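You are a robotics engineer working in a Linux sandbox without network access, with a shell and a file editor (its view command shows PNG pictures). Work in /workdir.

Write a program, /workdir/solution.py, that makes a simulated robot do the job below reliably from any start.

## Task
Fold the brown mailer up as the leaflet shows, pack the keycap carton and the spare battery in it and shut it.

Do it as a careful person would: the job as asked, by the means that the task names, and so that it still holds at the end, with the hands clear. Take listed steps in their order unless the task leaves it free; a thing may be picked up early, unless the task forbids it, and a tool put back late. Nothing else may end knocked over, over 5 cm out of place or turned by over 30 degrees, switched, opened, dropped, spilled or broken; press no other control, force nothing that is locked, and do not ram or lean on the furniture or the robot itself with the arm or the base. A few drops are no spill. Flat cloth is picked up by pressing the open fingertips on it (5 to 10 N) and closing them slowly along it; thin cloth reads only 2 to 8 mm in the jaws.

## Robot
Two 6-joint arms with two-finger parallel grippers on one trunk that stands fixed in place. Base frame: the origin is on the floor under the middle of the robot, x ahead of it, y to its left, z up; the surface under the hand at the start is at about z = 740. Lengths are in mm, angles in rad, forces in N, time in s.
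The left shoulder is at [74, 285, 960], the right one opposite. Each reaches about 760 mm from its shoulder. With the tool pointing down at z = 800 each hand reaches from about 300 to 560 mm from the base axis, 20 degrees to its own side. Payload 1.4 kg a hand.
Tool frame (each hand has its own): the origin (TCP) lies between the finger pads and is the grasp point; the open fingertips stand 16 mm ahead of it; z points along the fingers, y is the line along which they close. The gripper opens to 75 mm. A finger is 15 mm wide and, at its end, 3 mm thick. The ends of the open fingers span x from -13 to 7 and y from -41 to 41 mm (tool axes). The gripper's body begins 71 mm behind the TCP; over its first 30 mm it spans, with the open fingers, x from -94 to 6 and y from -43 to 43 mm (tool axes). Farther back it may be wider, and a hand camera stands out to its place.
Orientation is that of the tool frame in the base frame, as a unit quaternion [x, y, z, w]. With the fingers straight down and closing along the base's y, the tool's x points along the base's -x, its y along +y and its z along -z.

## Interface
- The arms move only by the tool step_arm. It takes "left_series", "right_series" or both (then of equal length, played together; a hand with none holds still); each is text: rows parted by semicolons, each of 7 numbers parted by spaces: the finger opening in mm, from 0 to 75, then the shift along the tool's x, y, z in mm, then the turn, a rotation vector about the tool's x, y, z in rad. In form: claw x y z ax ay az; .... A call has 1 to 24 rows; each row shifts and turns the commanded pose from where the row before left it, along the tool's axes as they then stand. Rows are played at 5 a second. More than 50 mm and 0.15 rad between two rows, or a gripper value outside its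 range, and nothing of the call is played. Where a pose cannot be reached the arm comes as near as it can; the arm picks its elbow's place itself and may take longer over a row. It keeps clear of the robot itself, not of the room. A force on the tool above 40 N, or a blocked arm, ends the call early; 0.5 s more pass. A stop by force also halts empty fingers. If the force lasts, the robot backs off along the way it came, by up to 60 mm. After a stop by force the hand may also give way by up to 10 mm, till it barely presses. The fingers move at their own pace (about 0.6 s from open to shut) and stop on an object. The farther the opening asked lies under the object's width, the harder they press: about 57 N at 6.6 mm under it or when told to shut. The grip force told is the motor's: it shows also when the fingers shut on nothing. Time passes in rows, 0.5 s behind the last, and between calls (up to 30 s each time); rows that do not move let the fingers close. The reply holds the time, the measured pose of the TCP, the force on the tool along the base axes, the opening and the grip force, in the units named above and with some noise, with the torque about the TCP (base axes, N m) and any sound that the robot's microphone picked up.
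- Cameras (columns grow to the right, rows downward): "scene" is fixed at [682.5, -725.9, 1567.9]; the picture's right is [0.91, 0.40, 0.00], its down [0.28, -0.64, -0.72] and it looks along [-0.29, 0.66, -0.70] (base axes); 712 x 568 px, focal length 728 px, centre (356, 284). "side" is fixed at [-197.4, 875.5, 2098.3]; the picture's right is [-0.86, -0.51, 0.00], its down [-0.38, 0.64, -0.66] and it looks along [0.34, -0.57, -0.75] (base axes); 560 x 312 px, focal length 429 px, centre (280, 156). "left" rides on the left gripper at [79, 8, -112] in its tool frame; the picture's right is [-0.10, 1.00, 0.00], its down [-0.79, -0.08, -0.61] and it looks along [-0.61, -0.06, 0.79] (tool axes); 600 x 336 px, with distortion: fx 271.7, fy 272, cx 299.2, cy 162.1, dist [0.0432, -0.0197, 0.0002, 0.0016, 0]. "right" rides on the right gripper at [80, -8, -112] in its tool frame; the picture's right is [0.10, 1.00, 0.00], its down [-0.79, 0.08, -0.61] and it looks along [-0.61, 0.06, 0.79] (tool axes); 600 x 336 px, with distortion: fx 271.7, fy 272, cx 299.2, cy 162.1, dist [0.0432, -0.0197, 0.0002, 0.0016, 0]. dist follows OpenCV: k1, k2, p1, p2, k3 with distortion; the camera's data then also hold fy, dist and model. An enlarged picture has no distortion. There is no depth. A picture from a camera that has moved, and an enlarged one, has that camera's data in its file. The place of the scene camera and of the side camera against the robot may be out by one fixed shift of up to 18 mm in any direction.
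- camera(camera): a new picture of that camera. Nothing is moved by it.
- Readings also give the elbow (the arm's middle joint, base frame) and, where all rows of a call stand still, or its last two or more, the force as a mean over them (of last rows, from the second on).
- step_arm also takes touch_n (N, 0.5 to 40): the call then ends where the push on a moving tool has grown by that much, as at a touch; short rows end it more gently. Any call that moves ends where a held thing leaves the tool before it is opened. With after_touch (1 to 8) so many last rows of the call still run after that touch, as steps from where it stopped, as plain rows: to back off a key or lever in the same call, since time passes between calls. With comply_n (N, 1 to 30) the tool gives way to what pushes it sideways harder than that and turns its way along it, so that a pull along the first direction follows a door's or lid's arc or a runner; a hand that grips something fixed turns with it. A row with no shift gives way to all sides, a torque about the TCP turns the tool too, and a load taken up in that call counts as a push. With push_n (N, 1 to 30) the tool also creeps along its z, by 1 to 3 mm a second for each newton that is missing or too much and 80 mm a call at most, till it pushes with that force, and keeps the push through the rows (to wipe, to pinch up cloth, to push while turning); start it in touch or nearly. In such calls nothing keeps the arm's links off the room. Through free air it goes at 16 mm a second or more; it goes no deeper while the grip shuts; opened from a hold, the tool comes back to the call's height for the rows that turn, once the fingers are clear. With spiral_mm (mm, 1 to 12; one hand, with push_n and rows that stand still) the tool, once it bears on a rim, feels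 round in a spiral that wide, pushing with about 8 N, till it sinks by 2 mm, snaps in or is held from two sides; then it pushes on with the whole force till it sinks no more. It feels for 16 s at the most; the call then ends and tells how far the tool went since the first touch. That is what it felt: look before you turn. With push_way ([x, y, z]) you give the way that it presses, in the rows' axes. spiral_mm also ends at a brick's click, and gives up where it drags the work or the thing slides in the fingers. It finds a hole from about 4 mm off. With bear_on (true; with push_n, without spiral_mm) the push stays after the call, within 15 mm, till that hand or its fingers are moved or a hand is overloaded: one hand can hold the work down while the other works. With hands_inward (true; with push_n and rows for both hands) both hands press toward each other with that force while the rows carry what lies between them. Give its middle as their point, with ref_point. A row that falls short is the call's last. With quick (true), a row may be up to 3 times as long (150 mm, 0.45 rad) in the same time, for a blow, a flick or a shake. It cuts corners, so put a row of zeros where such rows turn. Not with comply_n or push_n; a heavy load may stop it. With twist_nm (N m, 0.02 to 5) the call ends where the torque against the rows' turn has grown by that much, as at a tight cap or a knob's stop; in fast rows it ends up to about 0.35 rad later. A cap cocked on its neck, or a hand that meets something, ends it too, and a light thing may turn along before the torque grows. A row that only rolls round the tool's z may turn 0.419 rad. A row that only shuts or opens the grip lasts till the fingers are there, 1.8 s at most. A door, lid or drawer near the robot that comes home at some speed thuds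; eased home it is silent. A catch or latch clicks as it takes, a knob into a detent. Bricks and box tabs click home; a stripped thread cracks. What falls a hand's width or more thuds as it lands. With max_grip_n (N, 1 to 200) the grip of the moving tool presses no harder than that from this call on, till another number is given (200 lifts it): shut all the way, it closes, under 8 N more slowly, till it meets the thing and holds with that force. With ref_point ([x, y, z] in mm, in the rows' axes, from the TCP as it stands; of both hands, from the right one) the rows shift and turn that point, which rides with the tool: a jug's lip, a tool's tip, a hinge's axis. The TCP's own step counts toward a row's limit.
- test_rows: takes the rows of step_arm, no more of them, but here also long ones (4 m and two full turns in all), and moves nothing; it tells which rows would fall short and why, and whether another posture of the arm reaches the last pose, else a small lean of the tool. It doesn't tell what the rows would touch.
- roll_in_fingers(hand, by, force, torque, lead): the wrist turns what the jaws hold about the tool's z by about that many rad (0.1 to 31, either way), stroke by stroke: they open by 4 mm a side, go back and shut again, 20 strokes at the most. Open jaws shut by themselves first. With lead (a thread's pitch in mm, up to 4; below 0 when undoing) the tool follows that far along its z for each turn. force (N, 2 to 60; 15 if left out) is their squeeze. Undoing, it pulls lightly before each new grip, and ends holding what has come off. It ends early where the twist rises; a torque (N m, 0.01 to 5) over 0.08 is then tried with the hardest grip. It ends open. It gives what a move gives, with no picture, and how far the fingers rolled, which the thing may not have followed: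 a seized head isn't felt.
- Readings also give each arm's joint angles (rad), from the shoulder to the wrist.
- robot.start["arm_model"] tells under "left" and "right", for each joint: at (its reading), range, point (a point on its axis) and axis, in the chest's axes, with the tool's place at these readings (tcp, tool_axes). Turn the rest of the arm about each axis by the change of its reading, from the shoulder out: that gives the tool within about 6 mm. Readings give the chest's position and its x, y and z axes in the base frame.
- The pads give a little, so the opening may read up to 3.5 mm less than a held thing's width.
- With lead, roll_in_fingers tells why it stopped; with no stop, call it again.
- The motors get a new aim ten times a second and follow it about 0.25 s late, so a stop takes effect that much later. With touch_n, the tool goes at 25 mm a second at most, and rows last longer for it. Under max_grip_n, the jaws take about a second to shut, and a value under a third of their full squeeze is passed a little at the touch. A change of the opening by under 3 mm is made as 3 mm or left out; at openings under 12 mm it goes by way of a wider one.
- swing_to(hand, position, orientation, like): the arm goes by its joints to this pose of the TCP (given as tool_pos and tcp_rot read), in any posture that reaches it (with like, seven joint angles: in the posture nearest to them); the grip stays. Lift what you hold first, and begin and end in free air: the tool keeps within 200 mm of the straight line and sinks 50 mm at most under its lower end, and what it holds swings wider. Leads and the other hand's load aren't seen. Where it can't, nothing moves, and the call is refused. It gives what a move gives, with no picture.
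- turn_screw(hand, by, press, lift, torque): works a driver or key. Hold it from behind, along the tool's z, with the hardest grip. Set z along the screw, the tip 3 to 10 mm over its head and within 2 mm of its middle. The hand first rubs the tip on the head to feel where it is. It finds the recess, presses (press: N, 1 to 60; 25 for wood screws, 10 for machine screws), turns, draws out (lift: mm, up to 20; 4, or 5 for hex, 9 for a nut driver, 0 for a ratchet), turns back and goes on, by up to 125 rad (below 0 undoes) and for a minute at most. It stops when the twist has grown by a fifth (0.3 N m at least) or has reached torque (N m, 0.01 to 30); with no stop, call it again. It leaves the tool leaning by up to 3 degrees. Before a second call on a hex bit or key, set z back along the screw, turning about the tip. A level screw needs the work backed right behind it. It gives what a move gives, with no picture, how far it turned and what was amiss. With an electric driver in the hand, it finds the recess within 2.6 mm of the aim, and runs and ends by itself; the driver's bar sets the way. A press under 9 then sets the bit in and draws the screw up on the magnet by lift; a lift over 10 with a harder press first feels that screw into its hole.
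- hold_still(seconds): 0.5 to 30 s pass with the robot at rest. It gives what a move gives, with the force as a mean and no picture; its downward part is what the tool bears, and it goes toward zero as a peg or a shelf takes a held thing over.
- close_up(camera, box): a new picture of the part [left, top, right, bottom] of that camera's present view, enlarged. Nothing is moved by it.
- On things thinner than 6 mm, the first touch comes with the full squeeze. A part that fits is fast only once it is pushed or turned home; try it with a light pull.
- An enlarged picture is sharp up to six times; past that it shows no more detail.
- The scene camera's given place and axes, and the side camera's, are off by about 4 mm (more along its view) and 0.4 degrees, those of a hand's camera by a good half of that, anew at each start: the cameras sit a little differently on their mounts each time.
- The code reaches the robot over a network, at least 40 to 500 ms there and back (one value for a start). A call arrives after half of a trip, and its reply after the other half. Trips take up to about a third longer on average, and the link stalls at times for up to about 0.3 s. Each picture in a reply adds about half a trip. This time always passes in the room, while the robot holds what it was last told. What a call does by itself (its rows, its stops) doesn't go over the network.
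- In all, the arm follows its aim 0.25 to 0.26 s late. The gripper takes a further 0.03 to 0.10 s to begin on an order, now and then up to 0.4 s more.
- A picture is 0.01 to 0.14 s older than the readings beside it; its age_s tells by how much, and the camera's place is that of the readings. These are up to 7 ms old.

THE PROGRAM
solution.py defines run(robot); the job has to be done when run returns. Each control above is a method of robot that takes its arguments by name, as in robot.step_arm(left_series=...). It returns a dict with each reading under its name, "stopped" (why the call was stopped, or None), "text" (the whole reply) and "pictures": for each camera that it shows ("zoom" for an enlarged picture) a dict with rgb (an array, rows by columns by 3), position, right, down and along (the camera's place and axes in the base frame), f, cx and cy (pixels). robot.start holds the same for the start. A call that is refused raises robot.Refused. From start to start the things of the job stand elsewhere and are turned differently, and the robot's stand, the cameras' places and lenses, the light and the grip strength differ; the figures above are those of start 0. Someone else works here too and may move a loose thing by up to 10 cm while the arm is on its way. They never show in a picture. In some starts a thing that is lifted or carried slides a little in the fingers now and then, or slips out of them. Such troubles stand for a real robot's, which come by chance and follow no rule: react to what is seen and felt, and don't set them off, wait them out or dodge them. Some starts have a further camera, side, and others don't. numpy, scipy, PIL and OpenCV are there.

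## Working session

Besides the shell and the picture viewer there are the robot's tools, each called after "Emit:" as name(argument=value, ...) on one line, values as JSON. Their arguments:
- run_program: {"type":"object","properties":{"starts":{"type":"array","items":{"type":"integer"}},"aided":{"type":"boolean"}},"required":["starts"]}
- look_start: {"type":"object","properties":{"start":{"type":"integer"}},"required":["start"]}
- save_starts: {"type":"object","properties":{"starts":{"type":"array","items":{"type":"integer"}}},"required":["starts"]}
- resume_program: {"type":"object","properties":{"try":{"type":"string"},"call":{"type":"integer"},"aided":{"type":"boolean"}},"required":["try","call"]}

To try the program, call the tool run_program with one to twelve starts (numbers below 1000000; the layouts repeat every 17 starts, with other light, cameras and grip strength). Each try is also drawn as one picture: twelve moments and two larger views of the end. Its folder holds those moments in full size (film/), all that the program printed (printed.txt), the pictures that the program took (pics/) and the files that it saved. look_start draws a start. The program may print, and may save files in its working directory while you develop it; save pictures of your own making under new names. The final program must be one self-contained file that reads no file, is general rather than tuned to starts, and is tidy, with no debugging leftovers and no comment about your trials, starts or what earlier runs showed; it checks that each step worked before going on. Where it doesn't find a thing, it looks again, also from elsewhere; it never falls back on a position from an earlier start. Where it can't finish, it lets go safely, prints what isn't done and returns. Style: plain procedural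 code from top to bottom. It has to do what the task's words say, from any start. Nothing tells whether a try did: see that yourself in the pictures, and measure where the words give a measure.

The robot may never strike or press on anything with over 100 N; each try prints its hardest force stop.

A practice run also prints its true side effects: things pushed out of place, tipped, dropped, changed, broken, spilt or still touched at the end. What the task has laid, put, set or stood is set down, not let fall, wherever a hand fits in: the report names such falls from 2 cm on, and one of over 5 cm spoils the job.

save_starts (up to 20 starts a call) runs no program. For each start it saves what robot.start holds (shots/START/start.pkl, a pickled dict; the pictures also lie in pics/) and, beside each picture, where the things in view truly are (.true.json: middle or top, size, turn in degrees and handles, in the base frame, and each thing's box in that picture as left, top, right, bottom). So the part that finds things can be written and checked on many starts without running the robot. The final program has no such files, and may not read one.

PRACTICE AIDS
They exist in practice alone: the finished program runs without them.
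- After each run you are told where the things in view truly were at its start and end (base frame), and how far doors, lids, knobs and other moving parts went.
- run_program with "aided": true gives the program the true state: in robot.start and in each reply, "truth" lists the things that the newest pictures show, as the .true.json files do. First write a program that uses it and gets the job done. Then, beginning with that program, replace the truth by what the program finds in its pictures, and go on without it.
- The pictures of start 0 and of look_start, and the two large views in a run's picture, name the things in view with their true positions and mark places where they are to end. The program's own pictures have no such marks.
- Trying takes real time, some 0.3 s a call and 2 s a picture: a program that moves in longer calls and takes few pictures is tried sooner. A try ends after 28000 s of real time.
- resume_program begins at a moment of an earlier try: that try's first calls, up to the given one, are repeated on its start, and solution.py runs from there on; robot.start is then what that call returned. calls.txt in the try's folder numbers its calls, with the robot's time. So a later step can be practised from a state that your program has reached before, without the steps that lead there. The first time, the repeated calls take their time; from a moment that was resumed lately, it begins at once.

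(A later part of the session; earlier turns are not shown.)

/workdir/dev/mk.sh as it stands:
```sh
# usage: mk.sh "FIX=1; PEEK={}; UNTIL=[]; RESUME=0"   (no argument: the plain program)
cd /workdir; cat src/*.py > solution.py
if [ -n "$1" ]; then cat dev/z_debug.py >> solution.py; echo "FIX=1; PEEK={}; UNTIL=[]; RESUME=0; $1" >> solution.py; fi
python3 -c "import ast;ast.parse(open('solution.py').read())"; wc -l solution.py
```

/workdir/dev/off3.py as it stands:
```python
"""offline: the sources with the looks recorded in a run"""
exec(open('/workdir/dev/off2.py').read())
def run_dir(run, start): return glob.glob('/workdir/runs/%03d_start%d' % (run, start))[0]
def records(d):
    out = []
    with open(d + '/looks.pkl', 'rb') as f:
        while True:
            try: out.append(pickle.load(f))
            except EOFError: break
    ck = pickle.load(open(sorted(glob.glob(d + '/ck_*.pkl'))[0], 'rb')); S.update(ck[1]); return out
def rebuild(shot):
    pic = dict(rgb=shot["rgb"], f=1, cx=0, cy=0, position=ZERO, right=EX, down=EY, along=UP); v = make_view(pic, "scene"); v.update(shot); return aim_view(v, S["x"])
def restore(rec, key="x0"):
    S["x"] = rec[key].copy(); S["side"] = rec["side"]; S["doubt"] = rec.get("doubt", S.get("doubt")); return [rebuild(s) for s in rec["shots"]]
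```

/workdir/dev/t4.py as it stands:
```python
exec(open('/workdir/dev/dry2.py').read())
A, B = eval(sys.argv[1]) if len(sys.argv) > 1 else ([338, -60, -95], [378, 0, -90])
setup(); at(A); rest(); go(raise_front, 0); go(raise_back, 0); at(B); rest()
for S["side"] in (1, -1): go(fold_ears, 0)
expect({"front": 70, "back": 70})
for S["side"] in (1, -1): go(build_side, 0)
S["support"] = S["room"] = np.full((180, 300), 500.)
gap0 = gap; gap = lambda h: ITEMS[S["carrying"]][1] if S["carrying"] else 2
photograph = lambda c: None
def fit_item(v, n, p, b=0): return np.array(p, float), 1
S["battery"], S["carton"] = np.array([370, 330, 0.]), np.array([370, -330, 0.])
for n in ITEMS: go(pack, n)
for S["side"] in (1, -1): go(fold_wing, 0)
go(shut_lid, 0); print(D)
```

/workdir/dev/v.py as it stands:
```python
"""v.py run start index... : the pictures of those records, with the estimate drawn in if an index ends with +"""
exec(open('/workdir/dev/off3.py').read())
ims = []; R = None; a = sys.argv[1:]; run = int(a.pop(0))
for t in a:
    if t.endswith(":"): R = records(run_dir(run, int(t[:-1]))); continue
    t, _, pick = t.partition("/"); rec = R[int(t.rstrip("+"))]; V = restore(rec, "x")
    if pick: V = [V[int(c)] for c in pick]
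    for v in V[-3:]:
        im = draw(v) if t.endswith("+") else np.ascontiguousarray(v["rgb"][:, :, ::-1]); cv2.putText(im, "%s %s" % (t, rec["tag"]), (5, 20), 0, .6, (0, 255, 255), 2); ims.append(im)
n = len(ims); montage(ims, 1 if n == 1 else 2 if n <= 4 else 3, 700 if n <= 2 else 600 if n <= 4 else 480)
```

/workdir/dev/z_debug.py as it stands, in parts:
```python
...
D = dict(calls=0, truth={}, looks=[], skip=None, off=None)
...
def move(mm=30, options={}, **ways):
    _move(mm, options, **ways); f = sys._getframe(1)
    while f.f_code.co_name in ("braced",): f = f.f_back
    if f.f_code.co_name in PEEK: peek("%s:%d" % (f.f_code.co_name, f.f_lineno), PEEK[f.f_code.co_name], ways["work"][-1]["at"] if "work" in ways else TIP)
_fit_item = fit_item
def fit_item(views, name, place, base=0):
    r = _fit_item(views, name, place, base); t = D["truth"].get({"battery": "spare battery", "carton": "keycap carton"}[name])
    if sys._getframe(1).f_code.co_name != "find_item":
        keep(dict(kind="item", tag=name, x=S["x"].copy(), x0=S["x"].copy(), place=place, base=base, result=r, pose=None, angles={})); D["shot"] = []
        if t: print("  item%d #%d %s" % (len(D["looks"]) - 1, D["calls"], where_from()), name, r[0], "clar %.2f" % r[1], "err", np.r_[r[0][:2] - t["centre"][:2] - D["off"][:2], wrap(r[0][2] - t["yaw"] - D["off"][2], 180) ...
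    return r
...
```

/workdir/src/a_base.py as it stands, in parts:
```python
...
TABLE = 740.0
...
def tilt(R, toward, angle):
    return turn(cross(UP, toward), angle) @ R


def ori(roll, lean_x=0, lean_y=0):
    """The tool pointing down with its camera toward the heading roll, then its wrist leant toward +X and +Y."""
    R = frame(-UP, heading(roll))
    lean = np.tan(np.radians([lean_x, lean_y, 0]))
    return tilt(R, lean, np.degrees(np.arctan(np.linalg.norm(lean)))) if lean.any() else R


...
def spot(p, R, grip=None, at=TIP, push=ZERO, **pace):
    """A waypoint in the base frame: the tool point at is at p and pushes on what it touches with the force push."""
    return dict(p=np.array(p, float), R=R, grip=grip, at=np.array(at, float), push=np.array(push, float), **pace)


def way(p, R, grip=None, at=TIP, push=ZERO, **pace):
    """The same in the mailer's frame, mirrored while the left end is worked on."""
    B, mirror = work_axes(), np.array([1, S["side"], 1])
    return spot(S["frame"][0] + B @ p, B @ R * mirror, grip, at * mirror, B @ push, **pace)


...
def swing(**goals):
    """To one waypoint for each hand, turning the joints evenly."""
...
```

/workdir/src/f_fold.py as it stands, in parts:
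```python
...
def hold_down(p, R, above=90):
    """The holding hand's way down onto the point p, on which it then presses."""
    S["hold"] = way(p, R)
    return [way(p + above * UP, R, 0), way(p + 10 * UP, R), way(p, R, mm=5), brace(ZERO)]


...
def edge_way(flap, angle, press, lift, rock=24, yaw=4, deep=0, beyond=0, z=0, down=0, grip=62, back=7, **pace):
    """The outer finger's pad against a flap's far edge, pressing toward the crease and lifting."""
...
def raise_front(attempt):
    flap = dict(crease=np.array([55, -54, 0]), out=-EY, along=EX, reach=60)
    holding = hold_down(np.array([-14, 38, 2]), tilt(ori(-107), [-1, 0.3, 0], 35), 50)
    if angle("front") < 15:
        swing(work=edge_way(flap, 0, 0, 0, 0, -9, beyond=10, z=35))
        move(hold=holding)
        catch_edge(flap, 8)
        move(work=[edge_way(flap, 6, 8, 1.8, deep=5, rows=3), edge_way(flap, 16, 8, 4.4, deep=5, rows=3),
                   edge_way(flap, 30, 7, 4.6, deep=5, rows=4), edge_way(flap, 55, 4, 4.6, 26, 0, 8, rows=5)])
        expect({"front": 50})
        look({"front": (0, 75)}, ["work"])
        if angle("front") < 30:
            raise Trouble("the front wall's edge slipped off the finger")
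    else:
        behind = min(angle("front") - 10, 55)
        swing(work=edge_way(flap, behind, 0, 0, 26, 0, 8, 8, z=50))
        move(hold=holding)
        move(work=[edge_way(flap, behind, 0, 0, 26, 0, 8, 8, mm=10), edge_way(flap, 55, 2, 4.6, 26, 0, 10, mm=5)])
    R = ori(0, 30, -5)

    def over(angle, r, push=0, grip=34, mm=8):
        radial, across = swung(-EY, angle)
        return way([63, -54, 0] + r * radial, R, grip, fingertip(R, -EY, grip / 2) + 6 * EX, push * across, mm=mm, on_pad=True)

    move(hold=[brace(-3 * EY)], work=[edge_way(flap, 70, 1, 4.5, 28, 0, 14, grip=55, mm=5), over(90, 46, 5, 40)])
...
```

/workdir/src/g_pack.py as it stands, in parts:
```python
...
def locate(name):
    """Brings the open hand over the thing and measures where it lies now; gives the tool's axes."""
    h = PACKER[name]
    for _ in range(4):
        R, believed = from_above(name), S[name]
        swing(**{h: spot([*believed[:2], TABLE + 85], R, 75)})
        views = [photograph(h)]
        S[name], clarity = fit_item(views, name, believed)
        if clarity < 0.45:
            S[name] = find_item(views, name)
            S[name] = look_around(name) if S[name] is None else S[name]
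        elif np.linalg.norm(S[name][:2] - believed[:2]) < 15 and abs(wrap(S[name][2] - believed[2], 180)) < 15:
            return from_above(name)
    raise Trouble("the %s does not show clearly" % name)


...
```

View /workdir/pics/v.png

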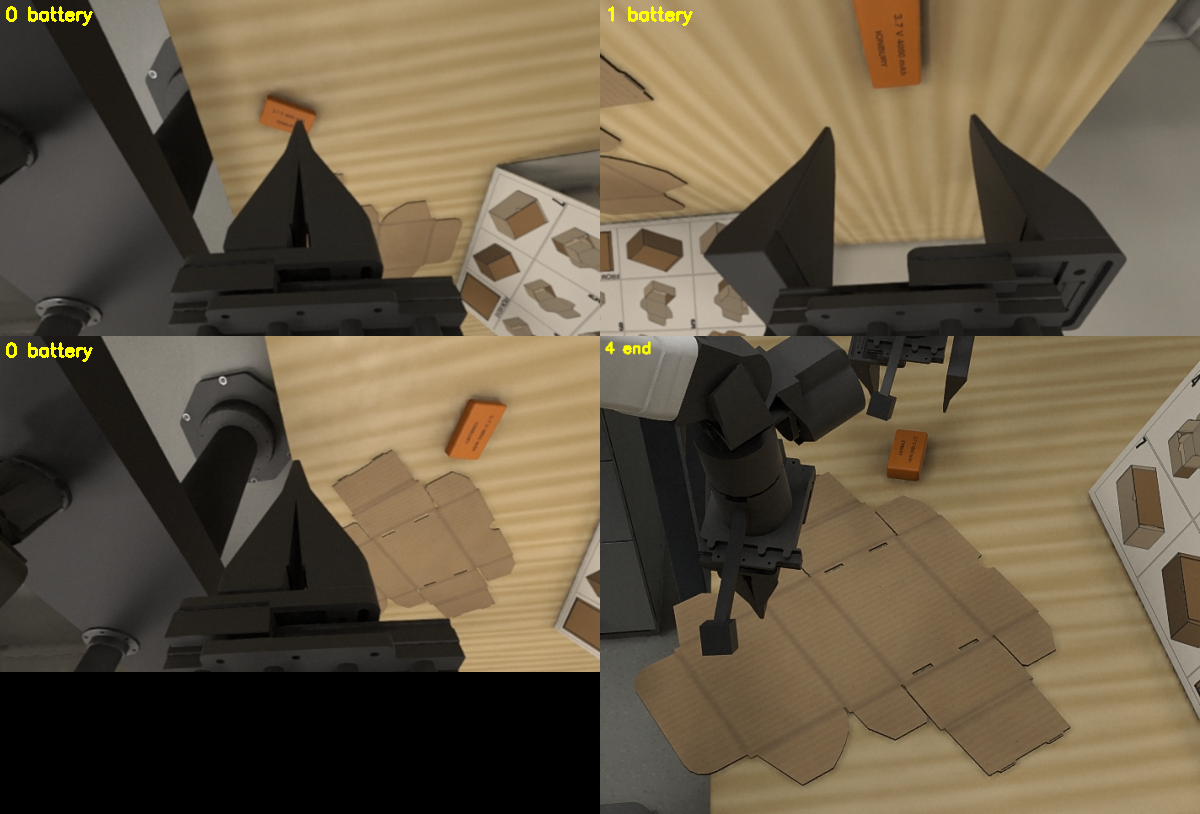

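```bash
cd /workdir && python3 - <<'E'
s=open('src/g_pack.py').read()
s=s.replace("swing(**{h: spot([*believed[:2], TABLE + 85], R, 75)})","swing(**{h: spot([*believed[:2], TABLE] + R @ [15, 0, -90], R, 75)})")
open('src/g_pack.py','w').write(s)
s=open('src/f_fold.py').read()
s=s.replace('''        swing(work=edge_way(flap, 0, 0, 0, 0, -9, beyond=10, z=35))
''','''        swing(hold=aside, work=edge_way(flap, 0, 0, 0, 0, -9, beyond=10, z=35))
''').replace('''        swing(work=edge_way(flap, behind, 0, 0, 26, 0, 8, 8, z=50))
''','''        swing(hold=aside, work=edge_way(flap, behind, 0, 0, 26, 0, 8, 8, z=50))
''').replace('''    holding = hold_down(np.array([-14, 38, 2]), tilt(ori(-107), [-1, 0.3, 0], 35), 50)
''','''    leant = tilt(ori(-107), [-1, 0.3, 0], 35)
    holding, aside = hold_down(np.array([-14, 38, 2]), leant, 50), way([-120, 30, 100], leant)
''')
open('src/f_fold.py','w').write(s)
s=open('dev/z_debug.py').read()
s=s.replace('''def fit_item(views, name, place, base=0):
''','''def fit_item(views, name, place, base=0):
    D["shot"] = D["shot"][-len(views):]
''')
open('dev/z_debug.py','w').write(s)
E
python3 dev/t4.py | grep -E "gap|TROUBLE|CMD|lim| x1" | head -5; cat > dev/all.txt <<'E'
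PEEK={k:("work",) for k in ("catch_edge","raise_front","raise_back","fold_ears","straighten_walls","lift_side_flap","roll_side_wall","lock_side_wall","fold_wing")}; PEEK.update(fold_tuck=("left",), shut_lid=("left",))
E
bash dev/mk.sh "$(cat dev/all.txt)"
```

```text
  raise_front:941 rows 10 gap18@2 CMD18@2 x176
  catch_edge:927 rows 4 x176
  fold_ears:1037 rows 15 gap25@14 r:rightbackear -1@4
  fold_ears:1037 rows 15 gap25@14 l:leftbackear -1@4
  roll_side_wall:1101 rows 8 gap21@7
1546 solution.py
```

```bash
cd /workdir && python3 - <<'E'
s=open('src/f_fold.py').read()
s=s.replace("swing(hold=aside, work=","swing(work=").replace('''    holding, aside = hold_down(np.array([-14, 38, 2]), leant, 50), way([-120, 30, 100], leant)
''','''    holding = hold_down(np.array([-14, 38, 2]), leant, 50)
    move(hold=[way([-120, 30, 100], leant)])
''')
open('src/f_fold.py','w').write(s)
E
python3 dev/t4.py | grep -E "gap|TROUBLE|CMD|lim| x1" | head -3; bash dev/mk.sh "$(cat dev/all.txt)"
```

```text
  raise_front:942 rows 4 x176
  catch_edge:927 rows 4 x176
  fold_ears:1038 rows 15 gap25@14 r:rightbackear -1@4
1547 solution.py
```

Emit:
run_program(starts=[0,5], aided=true)

```text
start 0: the program ran to its end; ended at 69 s after 45 calls; force stops 0; side effects: none; picture: runs/069_start0/film.png
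truly, at the start (base frame, mm): brown mailer middle [357.0, -96.0, 741.0], turned -88.0 degrees; keycap carton middle [335.0, -398.0, 748.0], turned -5.0 degrees; brown mailer inside top [361.0, -96.0, 743.0], turned -88.0 degrees; spare battery middle [322.0, 237.0, 749.0], turned -27.0 degrees; brown mailer left front ear middle [271.0, 10.0, 741.0], turned to -0.0 degrees (shut 90.0, open 0.0); brown mailer left outer wall middle [354.0, 23.0, 741.0], turned to -0.0 degrees (shut 90.0, open 0.0); brown mailer left wall top middle [353.0, 56.0, 741.0], turned to 0.0 degrees (shut 90.0, open 0.0); brown mailer left inner wall middle [352.0, 90.0, 741.0], turned to 0.0 degrees (shut 90.0, open 0.0); brown mailer front wall middle [273.0, -99.0, 741.0], turned to 0.0 degrees (shut 90.0, open 0.0); brown mailer left back ear middle [437.0, 15.0, 741.0], turned to 0.0 degrees (shut 90.0, open 0.0); brown mailer back wall middle [442.0, -94.0, 741.0], turned to -0.0 degrees (shut 90.0, open 0.0); brown mailer right front ear middle [277.0, -207.0, 741.0], turned to -0.0 degrees (shut 90.0, open 0.0); brown mailer left lid wing middle [522.0, 8.0, 741.0], turned to 0.0 degrees (shut 90.0, open 0.0); brown mailer right outer wall middle [360.0, -215.0, 741.0], turned to -0.0 degrees (shut 90.0, open 0.0); brown mailer lid middle [524.0, -92.0, 741.0], turned to -0.0 degrees (shut 90.0, open 0.0); brown mailer right back ear middle [443.0, -203.0, 741.0], turned to 0.0 degrees (shut 90.0, open 0.0)
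truly, at the end (base frame, mm): brown mailer middle [357.0, -96.0, 741.0], turned -88.0 degrees; keycap carton middle [407.0, -348.0, 748.0], turned 3.0 degrees; brown mailer inside top [361.0, -96.0, 743.0], turned -88.0 degrees; spare battery middle [353.0, 329.0, 749.0], turned 1.0 degrees; brown mailer right inner wall middle [362.0, -282.0, 741.0], turned to 0.0 degrees (shut 90.0, open 0.0); brown mailer right wall top middle [361.0, -249.0, 741.0], turned to 0.0 degrees (shut 90.0, open 0.0); brown mailer left inner wall middle [352.0, 90.0, 741.0], turned to 0.0 degrees (shut 90.0, open 0.0); brown mailer left wall top middle [353.0, 56.0, 741.0], turned to 0.0 degrees (shut 90.0, open 0.0); brown mailer right outer wall middle [360.0, -215.0, 741.0], turned to -0.0 degrees (shut 90.0, open 0.0); brown mailer left outer wall middle [354.0, 23.0, 741.0], turned to -0.0 degrees (shut 90.0, open 0.0); brown mailer right front ear middle [277.0, -207.0, 741.0], turned to -0.0 degrees (shut 90.0, open 0.0); brown mailer left front ear middle [271.0, 10.0, 741.0], turned to -0.0 degrees (shut 90.0, open 0.0); brown mailer left back ear middle [437.0, 15.0, 741.0], turned to 0.0 degrees (shut 90.0, open 0.0); brown mailer right back ear middle [443.0, -203.0, 741.0], turned to 0.0 degrees (shut 90.0, open 0.0); brown mailer left lid wing middle [522.0, 8.0, 741.0], turned to 0.0 degrees (shut 90.0, open 0.0); brown mailer front wall middle [273.0, -99.0, 741.0], turned to 0.0 degrees (shut 90.0, open 0.0)
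truly, parts that move: brown mailer left front ear turns from 90 (shut) to 0 (open) degrees: -0 at the start, -0 to -0 on the way, -0 at the end; brown mailer left outer wall turns from 90 (shut) to 0 (open) degrees: -0 at the start, -0 to -0 on the way, -0 at the end; brown mailer left wall top turns from 90 (shut) to 0 (open) degrees: 0 at the start, 0 to 0 on the way, 0 at the end; brown mailer left inner wall turns from 90 (shut) to 0 (open) degrees: 0 at the start, 0 to 0 on the way, 0 at the end; brown mailer front wall turns from 90 (shut) to 0 (open) degrees: 0 at the start, 0 to 0 on the way, 0 at the end; brown mailer left back ear turns from 90 (shut) to 0 (open) degrees: 0 at the start, 0 to 0 on the way, 0 at the end; brown mailer back wall turns from 90 (shut) to 0 (open) degrees: -0 at the start, -0 to -0 on the way, -0 at the end; brown mailer right front ear turns from 90 (shut) to 0 (open) degrees: -0 at the start, -0 to -0 on the way, -0 at the end

start 5: the program ran to its end; ended at 767 s after 394 calls; force stops 0; side effects: spare battery was let fall 3 cm into its place; picture: runs/069_start5/film.png
truly, at the start (base frame, mm): brown mailer middle [495.0, 5.0, 741.0], turned 118.0 degrees; keycap carton middle [457.0, -424.0, 748.0], turned -98.0 degrees; brown mailer inside top [491.0, 3.0, 743.0], turned 118.0 degrees; spare battery middle [529.0, 231.0, 749.0], turned -106.0 degrees; brown mailer tuck flap middle [277.0, -111.0, 741.0], turned to -0.0 degrees (shut 90.0, open 0.0); brown mailer lid middle [347.0, -74.0, 741.0], turned to -0.0 degrees (shut 90.0, open 0.0); brown mailer left lid wing middle [394.0, -162.0, 741.0], turned to 0.0 degrees (shut 90.0, open 0.0); brown mailer right lid wing middle [300.0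, 14.0, 741.0], turned to 0.0 degrees (shut 90.0, open 0.0); brown mailer back wall middle [420.0, -35.0, 741.0], turned to -0.0 degrees (shut 90.0, open 0.0); brown mailer left back ear middle [473.0, -130.0, 741.0], turned to 0.0 degrees (shut 90.0, open 0.0); brown mailer right back ear middle [370.0, 62.0, 741.0], turned to 0.0 degrees (shut 90.0, open 0.0); brown mailer left outer wall middle [551.0, -100.0, 741.0], turned to -0.0 degrees (shut 90.0, open 0.0); brown mailer right inner wall middle [407.0, 169.0, 741.0], turned to 0.0 degrees (shut 90.0, open 0.0); brown mailer left wall top middle [567.0, -129.0, 741.0], turned to 0.0 degrees (shut 90.0, open 0.0); pass stamp middle [0.0, 690.0, 889.0], turned 0.0 degrees; brown mailer left inner wall middle [583.0, -159.0, 741.0], turned to 0.0 degrees (shut 90.0, open 0.0)
truly, at the end (base frame, mm): brown mailer middle [398.0, -10.0, 741.0], turned -89.0 degrees; keycap carton middle [457.0, -424.0, 748.0], turned -98.0 degrees; brown mailer inside top [402.0, -10.0, 743.0], turned -89.0 degrees; spare battery middle [383.0, 336.0, 749.0], turned 166.0 degrees; brown mailer right lid wing middle [472.0, -108.0, 852.0], turned to 0.3 degrees (shut 90.0, open 0.0); brown mailer right wall top middle [399.0, -95.0, 803.0], turned to 80.7 degrees (shut 90.0, open 0.0); brown mailer right outer wall middle [399.0, -98.0, 772.0], turned to 89.6 degrees (shut 90.0, open 0.0); brown mailer right inner wall middle [399.0, -91.0, 774.0], turned to 98.6 degrees (shut 90.0, open 0.0); brown mailer right front ear middle [369.0, -95.0, 770.0], turned to 89.5 degrees (shut 90.0, open 0.0); brown mailer right back ear middle [429.0, -94.0, 771.0], turned to 89.5 degrees (shut 90.0, open 0.0); brown mailer lid middle [471.0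, -9.0, 852.0], turned to -20.0 degrees (shut 90.0, open 0.0); brown mailer tuck flap middle [499.0, -8.0, 925.0], turned to -1.0 degrees (shut 90.0, open 0.0); brown mailer front wall middle [344.0, -10.0, 772.0], turned to 90.5 degrees (shut 90.0, open 0.0); brown mailer back wall middle [452.0, -9.0, 772.0], turned to 89.2 degrees (shut 90.0, open 0.0); brown mailer left wall top middle [396.0, 75.0, 803.0], turned to 80.8 degrees (shut 90.0, open 0.0); brown mailer left inner wall middle [396.0, 72.0, 774.0], turned to 98.4 degrees (shut 90.0, open 0.0)
truly, parts that move: brown mailer tuck flap turns from 90 (shut) to 0 (open) degrees: -0 at the start, -1.2 to 0.4 on the way, -1 at the end; brown mailer lid turns from 90 (shut) to 0 (open) degrees: -0 at the start, -44.9 to 14 on the way, -20 at the end; brown mailer left lid wing turns from 90 (shut) to 0 (open) degrees: 0 at the start, -0.1 to 0.3 on the way, 0.2 at the end; brown mailer right lid wing turns from 90 (shut) to 0 (open) degrees: 0 at the start, -0.2 to 9.5 on the way, 0.3 at the end; brown mailer back wall turns from 90 (shut) to 0 (open) degrees: -0 at the start, -0.1 to 147.3 on the way, 89.2 at the end; brown mailer left back ear turns from 90 (shut) to 0 (open) degrees: 0 at the start, -28.8 to 159.6 on the way, 89.5 at the end; brown mailer right back ear turns from 90 (shut) to 0 (open) degrees: 0 at the start, -28.8 to 164.9 on the way, 89.5 at the end; brown mailer left outer wall turns from 90 (shut) to 0 (open) degrees: -0 at the start, -0.2 to 90.5 on the way, 89.6 at the end
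```

```bash
cd /workdir && cat runs/069_start0/log.txt; grep -v "^  peek" runs/069_start5/log.txt
```

```text
== survey #0 t0
 box [359.1 -96.1 -88.6] off [ 2.1 -0.1 -0.6] joints [ 0.7 -0.2 -0.  -2.2  1.7  1.2] [-0.2 -0.1 -0.  -1.4 -0.6  1.5] items [325.7 237.  153. ] [ 335.7 -396.7  175. ]
== put_aside battery #27 t36
  item0 #29 locate:1165 battery [327.  236.3 153. ] clar 0.76 err [ 2.9 -0.6  0.6] z 9 tilt 0 
  item1 #37 locate:1165 battery [358. 328.   1.] clar 0.78 err [ 2.9 -0.9  0.6] z 9 tilt 0 
== put_aside carton #38 t57
  item2 #40 locate:1165 carton [ 336.4 -396.7   -6. ] clar 0.97 err [-0.7  1.4 -0.4] z 8 tilt 0 
Not finished: the carton is not in the fingers
  peek3 #45 end box [ 96 -11] +1 | H -113 -17 146 (0 1 -2) W 395 -38 1 (0.0 0.5 2.2) g0
done t69 calls 45 real 74
== survey #0 t0
 box [481.1   5.7 118.2] off [-13.9   0.7   0.2] joints [ 0.9 -0.2 -0.   2.1  1.6 -4.1] [ 0.2 -0.   0.1  1.7 -0.1 -2.7] items [515.7 231.7  72. ] [ 444.  -423.3   82. ]
== put_aside battery #27 t46
  item0 #29 locate:1165 battery [516.4 229.7  74. ] clar 0.70 err [ 1.3 -2.  -0.2] z 9 tilt 0 
  item1 #37 locate:1165 battery [374. 330.   0.] clar 0.79 err [ 3.9 -1.7 -0.2] z 9 tilt 0 
 look2 #41 t76 do_job:1415 sh0.69 0.4s box [481   6 118] moved [0 0 0] err [-0.1  0.4 -0. ]
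== slide_mailer  17 #41 t76
 look3 #48 t88 slide_mailer:879 sh0.71 0.4s box [452 -22 118] moved [13 12  0] err [-0.5  0.1  0.1]
 look4 #55 t100 slide_mailer:879 sh0.73 0.4s box [431  -8 143] moved [ 18   2 -12] err [0.  0.2 0. ]
 look5 #62 t114 slide_mailer:879 sh0.72 0.4s box [414  -1 163] moved [ 18   4 -10] err [-0.3  0.9  0.2]
 look6 #69 t127 slide_mailer:879 sh0.74 2.2s box [405   3 183] moved [ 31  11 -14] err [ 0.1 -0.4 -0.3]
 look7 #76 t143 slide_mailer:879 sh0.76 0.4s box [387   1 199] moved [ 25  13 -11] err [-0.2  1.1  0.1]
 look8 #83 t156 slide_mailer:879 sh0.72 0.4s box [368 -11 222] moved [ 22  15 -10] err [-0.8 -0.   0. ]
 look9 #90 t169 slide_mailer:879 sh0.73 0.4s box [352 -24 237] moved [11 12 -7] err [ 0.8  0.7 -0.4]
 look10 #97 t181 slide_mailer:879 sh0.74 2.0s box [371 -49 247] moved [ 36   7 -18] err [0.1 0.8 0. ]
 look11 #104 t195 slide_mailer:879 sh0.73 1.9s box [368 -54 251] moved [ 30   6 -14] err [ 0.3 -0.7  0.1]
 look12 #111 t209 slide_mailer:879 sh0.60 0.4s box [362 -55 254] moved [ 24   5 -11] err [-3.2 -2.1  0.3]
 look13 #118 t221 slide_mailer:879 sh0.77 0.4s box [361 -54 254] moved [ 23   6 -11] err [-1.1 -0.4  0. ]
 look14 #125 t232 slide_mailer:879 sh0.74 0.4s box [359 -54 255] moved [ 21   6 -10] err [-0.4 -0.4 -0.1]
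== achieve fold the front wall R #125 t232
 look22 #141 t259 raise_front:948 sh0.38 0.1s box [358 -55 256] moved [-1 -1  1] err [-4.1  1.5 -2.4] front=46
 look27 #154 t290 achieve:1401 sh0.56 0.7s box [363 -57 258] moved [ 5 -2  2] err [-0.5 -0.7  0. ] Rfe=-11(+11)! front=86 Lfe=-11(+10)!
== achieve fold the back wall R #154 t290
 look33 #166 t315 raise_back:1001 sh0.72 0.1s box [363 -56 258] moved [0 1 0] err [ 0.8  0.6 -0.2] back=5 front=74(+12)!
   #170 the left forearm leant on something, up to 4 N
   #172 the left forearm leant on something, up to 4 N
   #173 the left forearm leant on something, up to 12 N
   #175 the left forearm leant on something, up to 12 N
 look38 #180 t355 achieve:1401 sh0.49 1.2s box [373 -60 261] moved [10 -4  3] err [ 1.2  0.7 -0.2] Lbe=-14(+13)! lid=-22(+6) Rbe=-14(+13)!
== slide_mailer  6 #180 t355
 look39 #187 t368 slide_mailer:879 sh0.20 2.2s box [380 -24 265] moved [  2 -24  -5] err [ 1.2  0.8 -0.4] lid=-22(+7)
 look40 #194 t381 slide_mailer:879 sh0.21 2.3s box [378 -11 267] moved [  0 -11  -3] err [ 0.2 -0.  -0.7] lid=-22(+7)
 look41 #201 t394 slide_mailer:879 sh0.32 2.2s box [379  -7 268] moved [ 1 -7 -2] err [ 0.7 -0.3  0.1]
== achieve fold the ears R #201 t394
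 look50 #225 t448 achieve:1401 sh0.70 1.6s box [378  -5 268] moved [0 2 0] err [0.2 1.5 0.2] Rfe=101 Rbe=97
== achieve fold the ears L #225 t448
 look59 #249 t501 achieve:1401 sh0.72 1.5s box [378  -7 268] moved [ 0 -2  0] err [ 0.1 -0.8  0.1] Lbe=94 Lfe=101
== achieve lock the side wall R #249 t501
 look71 #273 t548 lift_side_flap:1075 sh0.65 0.1s box [378  -7 268] moved [0 0 0] err [ 0.4 -1.   0.2] Router=44
 look82 #298 t589 achieve:1401 sh0.58 1.5s box [380  -7 269] moved [2 0 1] err [ 1.3  0.1 -0.3] Rinner=105(-13)! Rtop=74(+21)! Router=90 lid=-20(-3) Rfe=90(-3) Rbe=90(-6)
   #312 stopped in row 5 (right hand): the held thing left the tool; the commanded pose is now the measured one
 look91 #321 t634 achieve:1401 sh0.59 1.4s box [383  -8 271] moved [ 3 -1  2] err [ 0.8  0.2 -0.5] Rinner=100(-4) Rtop=79(+11)! Router=90(-9)! lid=-20(-6) Rfe=90(-6) Rbe=89(-6)
   #331 heard: click, click
 look100 #343 t676 achieve:1401 sh0.57 1.3s box [382  -9 271] moved [-1 -1  0] err [-1.   0.4 -0.5] Rinner=99(-13)! Rtop=81(+20)! Router=90 lid=-20(-4) Rfe=90(-7) Rbe=90(-5)
== achieve lock the side wall L #343 t676
 look108 #359 t705 lift_side_flap:1075 sh0.50 0.1s box [382  -9 271] moved [0 0 0] err [-0.7 -0.1 -0.5] Rfe=90(-7) Rbe=90(-5) Louter=42
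   #376 heard: click, click
 look119 #384 t748 achieve:1401 sh0.58 1.2s box [383  -9 271] moved [1 0 0] err [-0.7  0.2 -0.5] Rfe=90(-6) Rbe=90(-5) Linner=98(-8) Ltop=81(+14)! Louter=90
== pack battery #384 t748
  item120 #386 locate:1165 battery [374.  330.7   0. ] clar 0.77 err [ 3.9 -1.  -0.2] z 9 tilt 0 
   #391 stopped in row 1 (left hand): the held thing left the tool; the commanded pose is now the measured one
Not finished: stopped in row 1 (left hand): the held thing left the tool; the commanded pose is now the measured one
done t765 calls 394 real 926
```

```bash
cd /workdir && grep -E "^  peek|heard|leant" runs/069_start5/log.txt | cut -c3-150 | sed 's/peek//; s/ #[0-9]* / /' | awk 'NR<=125' | grep -v "fold_ears:10\(3[5-7]\|4[2-9]\)"
```

```text
15 raise_front:940 box [0 0] +0 | H -124 29 101 (1 -1 -2) W 129 -18 148 (-0.4 0.8 -2.6) g0
16 raise_front:943 box [0 0] +0 | H -14 36 3 (1 1 -17) W 53 -93 41 (-0.1 0.7 -1.4) g61
17 catch_edge:927 box [0 0] +0 | H -14 36 3 (1 1 -17) W 57 -123 0 (-0.2 0.8 -1.3) g61
18 catch_edge:929 box [0 0] +0 | H -12 38 3 (0 -4 -16) W 59 -115 2 (-0.7 8.9 -2.5) g62
19 catch_edge:932 box [2 4] +3 front=3 | H -13 40 3 (0 -4 -17) W 64 -109 -1 (-2.1 8.3 -4.6) g62
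20 catch_edge:933 box [2 4] +3 | H -13 40 3 (0 -4 -17) W 64 -107 -2 (-2.1 7.5 -3.0) g62
21 raise_front:945 box [2 4] +3 front=46 | H -13 41 3 (0 -4 -17) W 67 -90 46 (-2.1 6.7 -2.5) g62
23 raise_front:962 box [2 4] +3 front=95 | H -14 39 4 (1 -3 -17) W 59 -45 52 (-2.2 5.6 -4.9) g40
24 raise_front:963 box [2 4] +3 Rfe=-17 front=143 Lfe=-17 | H -14 39 4 (1 -2 -17) W 61 -6 35 (-2.6 7.6 -12.0) g34
25 raise_front:965 box [1 5] +3 Rfe=-11 front=86 Lfe=-11 | H -15 39 4 (1 0 -17) W 64 -71 102 (-2.5 1.3 -4.8) g34
26 raise_front:966 box [1 5] +3 | H -14 39 93 (0 -0 -2) W 150 -18 124 (-2.0 1.5 -4.9) g34
28 raise_back:994 box [-1 -1] -0 front=74 | H -4 -14 7 (1 1 -18) W 174 121 110 (-0.2 0.2 -0.4) g0
29 raise_back:996 box [-1 -1] -0 | H -4 -15 6 (1 1 -18) W 100 211 1 (-0.7 0.1 -1.2) g62
30 raise_back:997 box [-1 -1] -0 | H -5 -13 7 (2 3 -18) W 96 208 2 (-2.0 -4.1 -2.1) g62
31 raise_back:998 box [-1 -1] -0 lid=14 back=23 Rwing=10 | H -5 -13 7 (2 3 -18) W 96 183 82 (-1.8 -5.2 -1.2) g62
32 raise_back:999 box [-1 -1] -0 lid=-1 back=5 Rwing=-0 | H -4 -15 6 (1 1 -18) W 110 214 42 (-0.1 0.5 -0.7) g62
34 raise_back:1008 box [-1 -1] -0 | H -4 -15 6 (1 1 -18) W 88 214 5 (-1.5 -2.7 -3.4) g0
 the left forearm leant on something, up to 4 N
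35 raise_back:1010 box [-1 -1] -0 Lbe=-20 lid=-42 Rbe=-20 back=145 | H -4 -15 6 (1 1 -18) W 66 7 42 (-3.3 -6.0 -13.9) g0
 the left forearm leant on something, up to 4 N
 the left forearm leant on something, up to 12 N
36 raise_back:1012 box [ 0 -2] -0 Lbe=-28 lid=-44 Rbe=-28 back=147 | H -4 -15 6 (1 1 -18) W 182 -11 109 (-0.2 0.6 -1.7) g0
 the left forearm leant on something, up to 12 N
37 raise_back:1014 box [ 1 10] +3 Lbe=-14 lid=-22 back=84 front=71 | H -62 -3 90 (0 1 -1) W 182 -12 109 (-0.1 0.7 -1.7) g0
42 fold_ears:1033 box [ 0 -1] -0 back=76 | H -42 -3 5 (1 1 -17) W 191 31 45 (-0.7 -0.0 -1.1) g0
44 fold_ears:1038 box [ 0 -1] -0 Rbe=165 back=67 | H -42 -3 5 (1 1 -17) W 51 49 27 (-3.1 3.6 -2.6) g0
45 fold_ears:1040 box [ 0 -1] -0 Rbe=97 | H -42 -3 5 (1 1 -17) W 168 11 55 (-1.9 1.1 -2.2) g0
47 fold_ears:1038 box [ 0 -1] -0 Rfe=172 front=72 | H -42 -3 5 (1 1 -17) W 50 -49 24 (-1.4 -0.7 -1.8) g0
48 fold_ears:1040 box [ 0 -1] -0 Rfe=101 | H -42 -3 5 (1 1 -18) W 167 -13 59 (-0.4 0.2 -0.8) g0
51 fold_ears:1033 box [-2  0] -0 | H -42 -1 7 (1 1 -19) W 193 28 43 (-1.2 0.0 -1.6) g0
53 fold_ears:1038 box [-2  0] -0 Lbe=159 back=64 | H -42 -1 7 (1 1 -19) W 55 49 24 (-3.3 3.2 -3.3) g0
54 fold_ears:1040 box [-2  0] -0 Lbe=94 | H -42 -1 7 (1 1 -19) W 170 16 60 (-2.2 1.1 -2.0) g0
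56 fold_ears:1038 box [-2  0] -0 front=70 Lfe=172 | H -42 -1 7 (1 1 -19) W 52 -51 23 (-1.9 -1.0 -1.9) g0
57 fold_ears:1040 box [-2  0] -0 Lfe=101 | H -42 -1 7 (1 1 -19) W 169 -13 55 (-1.6 0.5 -1.6) g0
60 straighten_walls:1058 box [-1  0] -0 | H -28 0 5 (1 1 -18) W 102 176 96 (-0.5 0.4 -1.4) g0
61 straighten_walls:1059 box [-1  0] -0 lid=-19 back=85 | H -28 0 5 (1 1 -18) W 193 131 110 (-0.5 0.4 -1.2) g0
62 straighten_walls:1062 box [-1  0] -0 | H -28 0 5 (1 0 -18) W 59 -87 40 (-2.9 1.8 -5.2) g0
63 straighten_walls:1063 box [-1  0] -0 front=87 | H -28 0 5 (1 0 -18) W 140 -93 44 (-2.9 2.2 -6.8) g0
64 straighten_walls:1065 box [-1  0] -0 | H -28 0 5 (1 0 -18) W 202 -29 99 (-1.3 1.2 -3.9) g0
65 lift_side_flap:1070 box [0 0] -0 | H -28 0 5 (1 0 -18) W 226 -7 44 (-0.1 0.3 -1.9) g62
66 catch_edge:927 box [0 0] -0 | H -28 0 5 (1 0 -18) W 227 -11 1 (-0.9 0.5 -4.2) g62
67 catch_edge:929 box [-1  0] +1 | H -26 3 8 (5 1 -19) W 215 -7 2 (-6.3 0.4 -4.2) g63
68 catch_edge:932 box [-1  0] -0 Router=2 | H -26 3 8 (5 1 -19) W 214 -6 2 (-7.2 2.2 -7.1) g62
69 catch_edge:933 box [-1  0] -0 | H -26 3 8 (5 1 -19) W 212 -6 2 (-6.3 1.7 -4.6) g62
70 lift_side_flap:1072 box [-1  0] -0 Rinner=11 Rtop=12 Router=44 | H -26 3 8 (4 1 -18) W 160 -8 104 (-1.8 1.0 -1.4) g62
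72 lift_side_flap:1078 box [-1  0] -0 Rinner=6 Rtop=7 Router=81 | H -28 3 7 (3 1 -19) W 100 -7 124 (-1.9 1.1 -1.3) g62
73 lift_side_flap:1079 box [-1  0] -0 Rinner=1 Rtop=1 Router=39 | H -27 3 7 (3 1 -19) W 186 -7 116 (-0.7 1.5 -2.6) g62
74 roll_side_wall:1100 box [-1  0] -0 | H -27 3 7 (3 1 -19) W 187 3 38 (-0.9 1.1 -1.8) g0
75 roll_side_wall:1101 box [-1  0] -0 Rinner=3 Rtop=4 Router=90 | H -27 3 7 (3 1 -19) W 87 7 111 (-2.4 1.8 -3.5) g0
76 roll_side_wall:1102 box [-1  0] -0 Rinner=13 Rtop=88 Router=88 | H -27 3 7 (3 1 -19) W 43 1 62 (-0.2 1.5 -4.7) g64
77 roll_side_wall:1103 box [-1  0] -0 Rinner=54 Rtop=95 Router=90 Rfe=94 Rbe=94 | H -27 3 7 (3 1 -19) W 57 5 29 (-3.7 2.3 -6.0) g31
78 lock_side_wall:1113 box [-1  0] +1 Rinner=110 Rtop=70 Rfe=90 Rbe=90 | H -27 3 7 (3 1 -19) W 84 7 18 (-1.5 3.3 -7.1) g9
79 lock_side_wall:1114 box [0 0] -0 | H -27 3 7 (3 1 -19) W 84 8 17 (-0.7 2.2 -5.2) g9
80 lock_side_wall:1115 box [0 1] +1 Rinner=108 Rtop=72 | H -27 3 7 (3 1 -19) W 82 -31 71 (-0.7 10.5 -20.9) g8
81 lock_side_wall:1116 box [0 1] +1 Rinner=106 Rtop=74 | H -28 1 6 (1 0 -18) W 86 2 90 (0.1 0.4 0.5) g30
83 roll_side_wall:1100 box [ 0 -1] +0 | H -25 1 6 (1 1 -18) W 118 7 103 (-2.0 1.9 -3.6) g0
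84 roll_side_wall:1101 box [ 0 -1] +0 | H -25 1 6 (1 1 -18) W 84 7 112 (-1.3 1.4 -3.3) g0
85 roll_side_wall:1102 box [ 0 -1] +0 | H -25 1 6 (1 1 -18) W 51 -9 50 (0.0 0.8 -1.0) g61
86 roll_side_wall:1103 box [ 0 -1] +0 Rinner=103 Rtop=76 | H -25 1 6 (1 1 -18) W 57 -1 23 (-2.8 2.3 -3.8) g32
87 lock_side_wall:1113 box [ 0 -1] +0 | H -25 1 6 (1 1 -18) W 85 2 11 (-0.6 2.5 -3.1) g9
88 lock_side_wall:1114 box [ 0 -1] +0 Rtop=78 | H -25 1 6 (1 1 -18) W 84 4 10 (0.3 1.4 -1.1) g9
89 lock_side_wall:1115 box [1 2] +2 Rinner=101 | H -24 3 6 (0 0 -16) W 82 -30 64 (-0.1 7.4 -17.7) g8
90 lock_side_wall:1116 box [1 2] +2 | H -24 2 6 (0 0 -16) W 84 0 89 (0.1 -0.5 0.5) g29
92 roll_side_wall:1100 box [ 0 -1] +1 | H -29 -3 5 (1 1 -16) W 120 2 100 (-0.1 -0.2 0.7) g0
93 roll_side_wall:1101 box [ 0 -1] +1 | H -29 -3 5 (1 1 -16) W 83 4 110 (0.6 -0.7 0.9) g0
94 roll_side_wall:1102 box [ 1 -1] +1 | H -29 -3 5 (1 1 -16) W 52 -11 49 (0.1 -0.2 0.5) g61
95 roll_side_wall:1103 box [ 1 -1] +1 | H -29 -3 5 (1 1 -16) W 58 -2 20 (-2.5 0.6 -0.7) g32
 heard: click, click
96 lock_side_wall:1113 box [ 1 -1] +1 | H -29 -3 5 (1 0 -17) W 85 1 9 (-0.9 1.6 -2.7) g8
97 lock_side_wall:1114 box [ 1 -1] +1 back=88 | H -29 -3 5 (1 0 -16) W 85 2 9 (0.0 0.7 -0.8) g10
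98 lock_side_wall:1115 box [ 1 -1] +1 Rtop=81 | H -29 -3 5 (1 0 -16) W 82 -26 63 (0.4 4.5 -14.8) g9
99 lock_side_wall:1116 box [1 0] +1 Rinner=99 | H -29 -3 5 (1 0 -16) W 86 -1 89 (0.1 -0.3 0.4) g29
101 straighten_walls:1065 box [0 1] +0 | H -25 1 8 (1 1 -17) W 201 -35 97 (0.8 -0.5 4.1) g0
102 lift_side_flap:1070 box [0 1] +0 | H -25 1 8 (1 1 -17) W 229 -11 43 (-0.6 0.4 1.3) g62
103 catch_edge:927 box [0 1] +0 | H -25 1 8 (1 1 -17) W 228 -13 -0 (-1.1 0.2 0.5) g62
104 catch_edge:929 box [0 1] +0 | H -22 2 9 (4 1 -18) W 214 -12 0 (-6.2 0.6 -1.3) g62
105 catch_edge:932 box [0 1] +0 Louter=2 | H -22 2 9 (4 1 -18) W 214 -11 1 (-6.9 0.7 -3.1) g62
106 catch_edge:933 box [0 1] +0 | H -22 2 9 (4 1 -18) W 212 -11 -0 (-6.3 0.8 -2.4) g62
107 lift_side_flap:1072 box [0 1] +0 Linner=11 Ltop=12 Louter=42 | H -22 2 9 (4 1 -18) W 162 -13 101 (-2.3 -0.1 1.2) g62
109 lift_side_flap:1078 box [0 1] +0 Linner=6 Ltop=10 Louter=80 | H -25 2 8 (2 1 -18) W 98 -11 118 (-0.6 -1.1 3.5) g62
110 lift_side_flap:1079 box [0 1] +0 Linner=1 Ltop=4 Louter=38 | H -25 2 8 (2 1 -18) W 187 -11 112 (-0.1 -0.4 2.1) g62
111 roll_side_wall:1100 box [0 1] +0 | H -25 2 8 (2 1 -18) W 189 -1 36 (0.9 -1.0 3.6) g0
112 roll_side_wall:1101 box [0 1] +0 Linner=3 Ltop=6 Louter=88 | H -25 2 8 (2 1 -18) W 87 3 104 (0.6 -1.3 3.7) g0
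113 roll_side_wall:1102 box [0 1] +0 Linner=15 Ltop=92 Louter=86 front=88 | H -25 2 8 (2 1 -18) W 42 -2 57 (1.0 -0.4 -0.5) g61
114 roll_side_wall:1103 box [0 1] +0 Linner=53 Ltop=99 Louter=90 front=90 Lfe=95 | H -25 2 8 (2 1 -18) W 56 2 24 (-3.2 0.8 -2.5) g31
115 lock_side_wall:1113 box [0 1] +0 Lbe=90 Linner=112 Ltop=68 Lfe=90 | H -25 2 8 (2 1 -18) W 83 4 11 (-0.8 0.9 -2.7) g8
116 lock_side_wall:1114 box [0 1] +0 Linner=103 Ltop=78 | H -25 2 8 (2 1 -18) W 83 5 11 (-0.5 0.6 -2.1) g10
 heard: click, click
117 lock_side_wall:1115 box [0 1] +0 Linner=100 Ltop=81 | H -25 2 8 (2 1 -18) W 80 -31 61 (-0.2 6.6 -16.7) g10
118 lock_side_wall:1116 box [0 1] +0 back=89 | H -24 1 8 (1 1 -18) W 87 -2 82 (0.1 -1.2 3.4) g30
121 end box [0 1] +0 | H -123 -17 148 (0 0 0) W 334 -6 48 (0.0 0.0 0.0) g14
```

```bash
cd /workdir && python3 dev/t4.py "([363,-57,-102],[378,0,-90])" | head -12; python3 dev/v.py 69 5: 35 14+/02 82+
```

```text
raise_front 1
raise_back 1
  raise_back:994 rows 13 l:front -1@8
  raise_back:997 rows 9 l:front -1@0
  raise_back:999 rows 10 l:front -1@0
  raise_back:1008 rows 13 r:rightwing -0@12
  raise_back:1010 rows 38 r:rightwing 1@0
  raise_back:1014 rows 11 l:front -1@4
fold_ears 1
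  fold_ears:1038 rows 15 gap25@14 r:rightbackear -1@4
  fold_ears:1038 rows 15 r:rightfrontear -1@4
fold_ears -1
```

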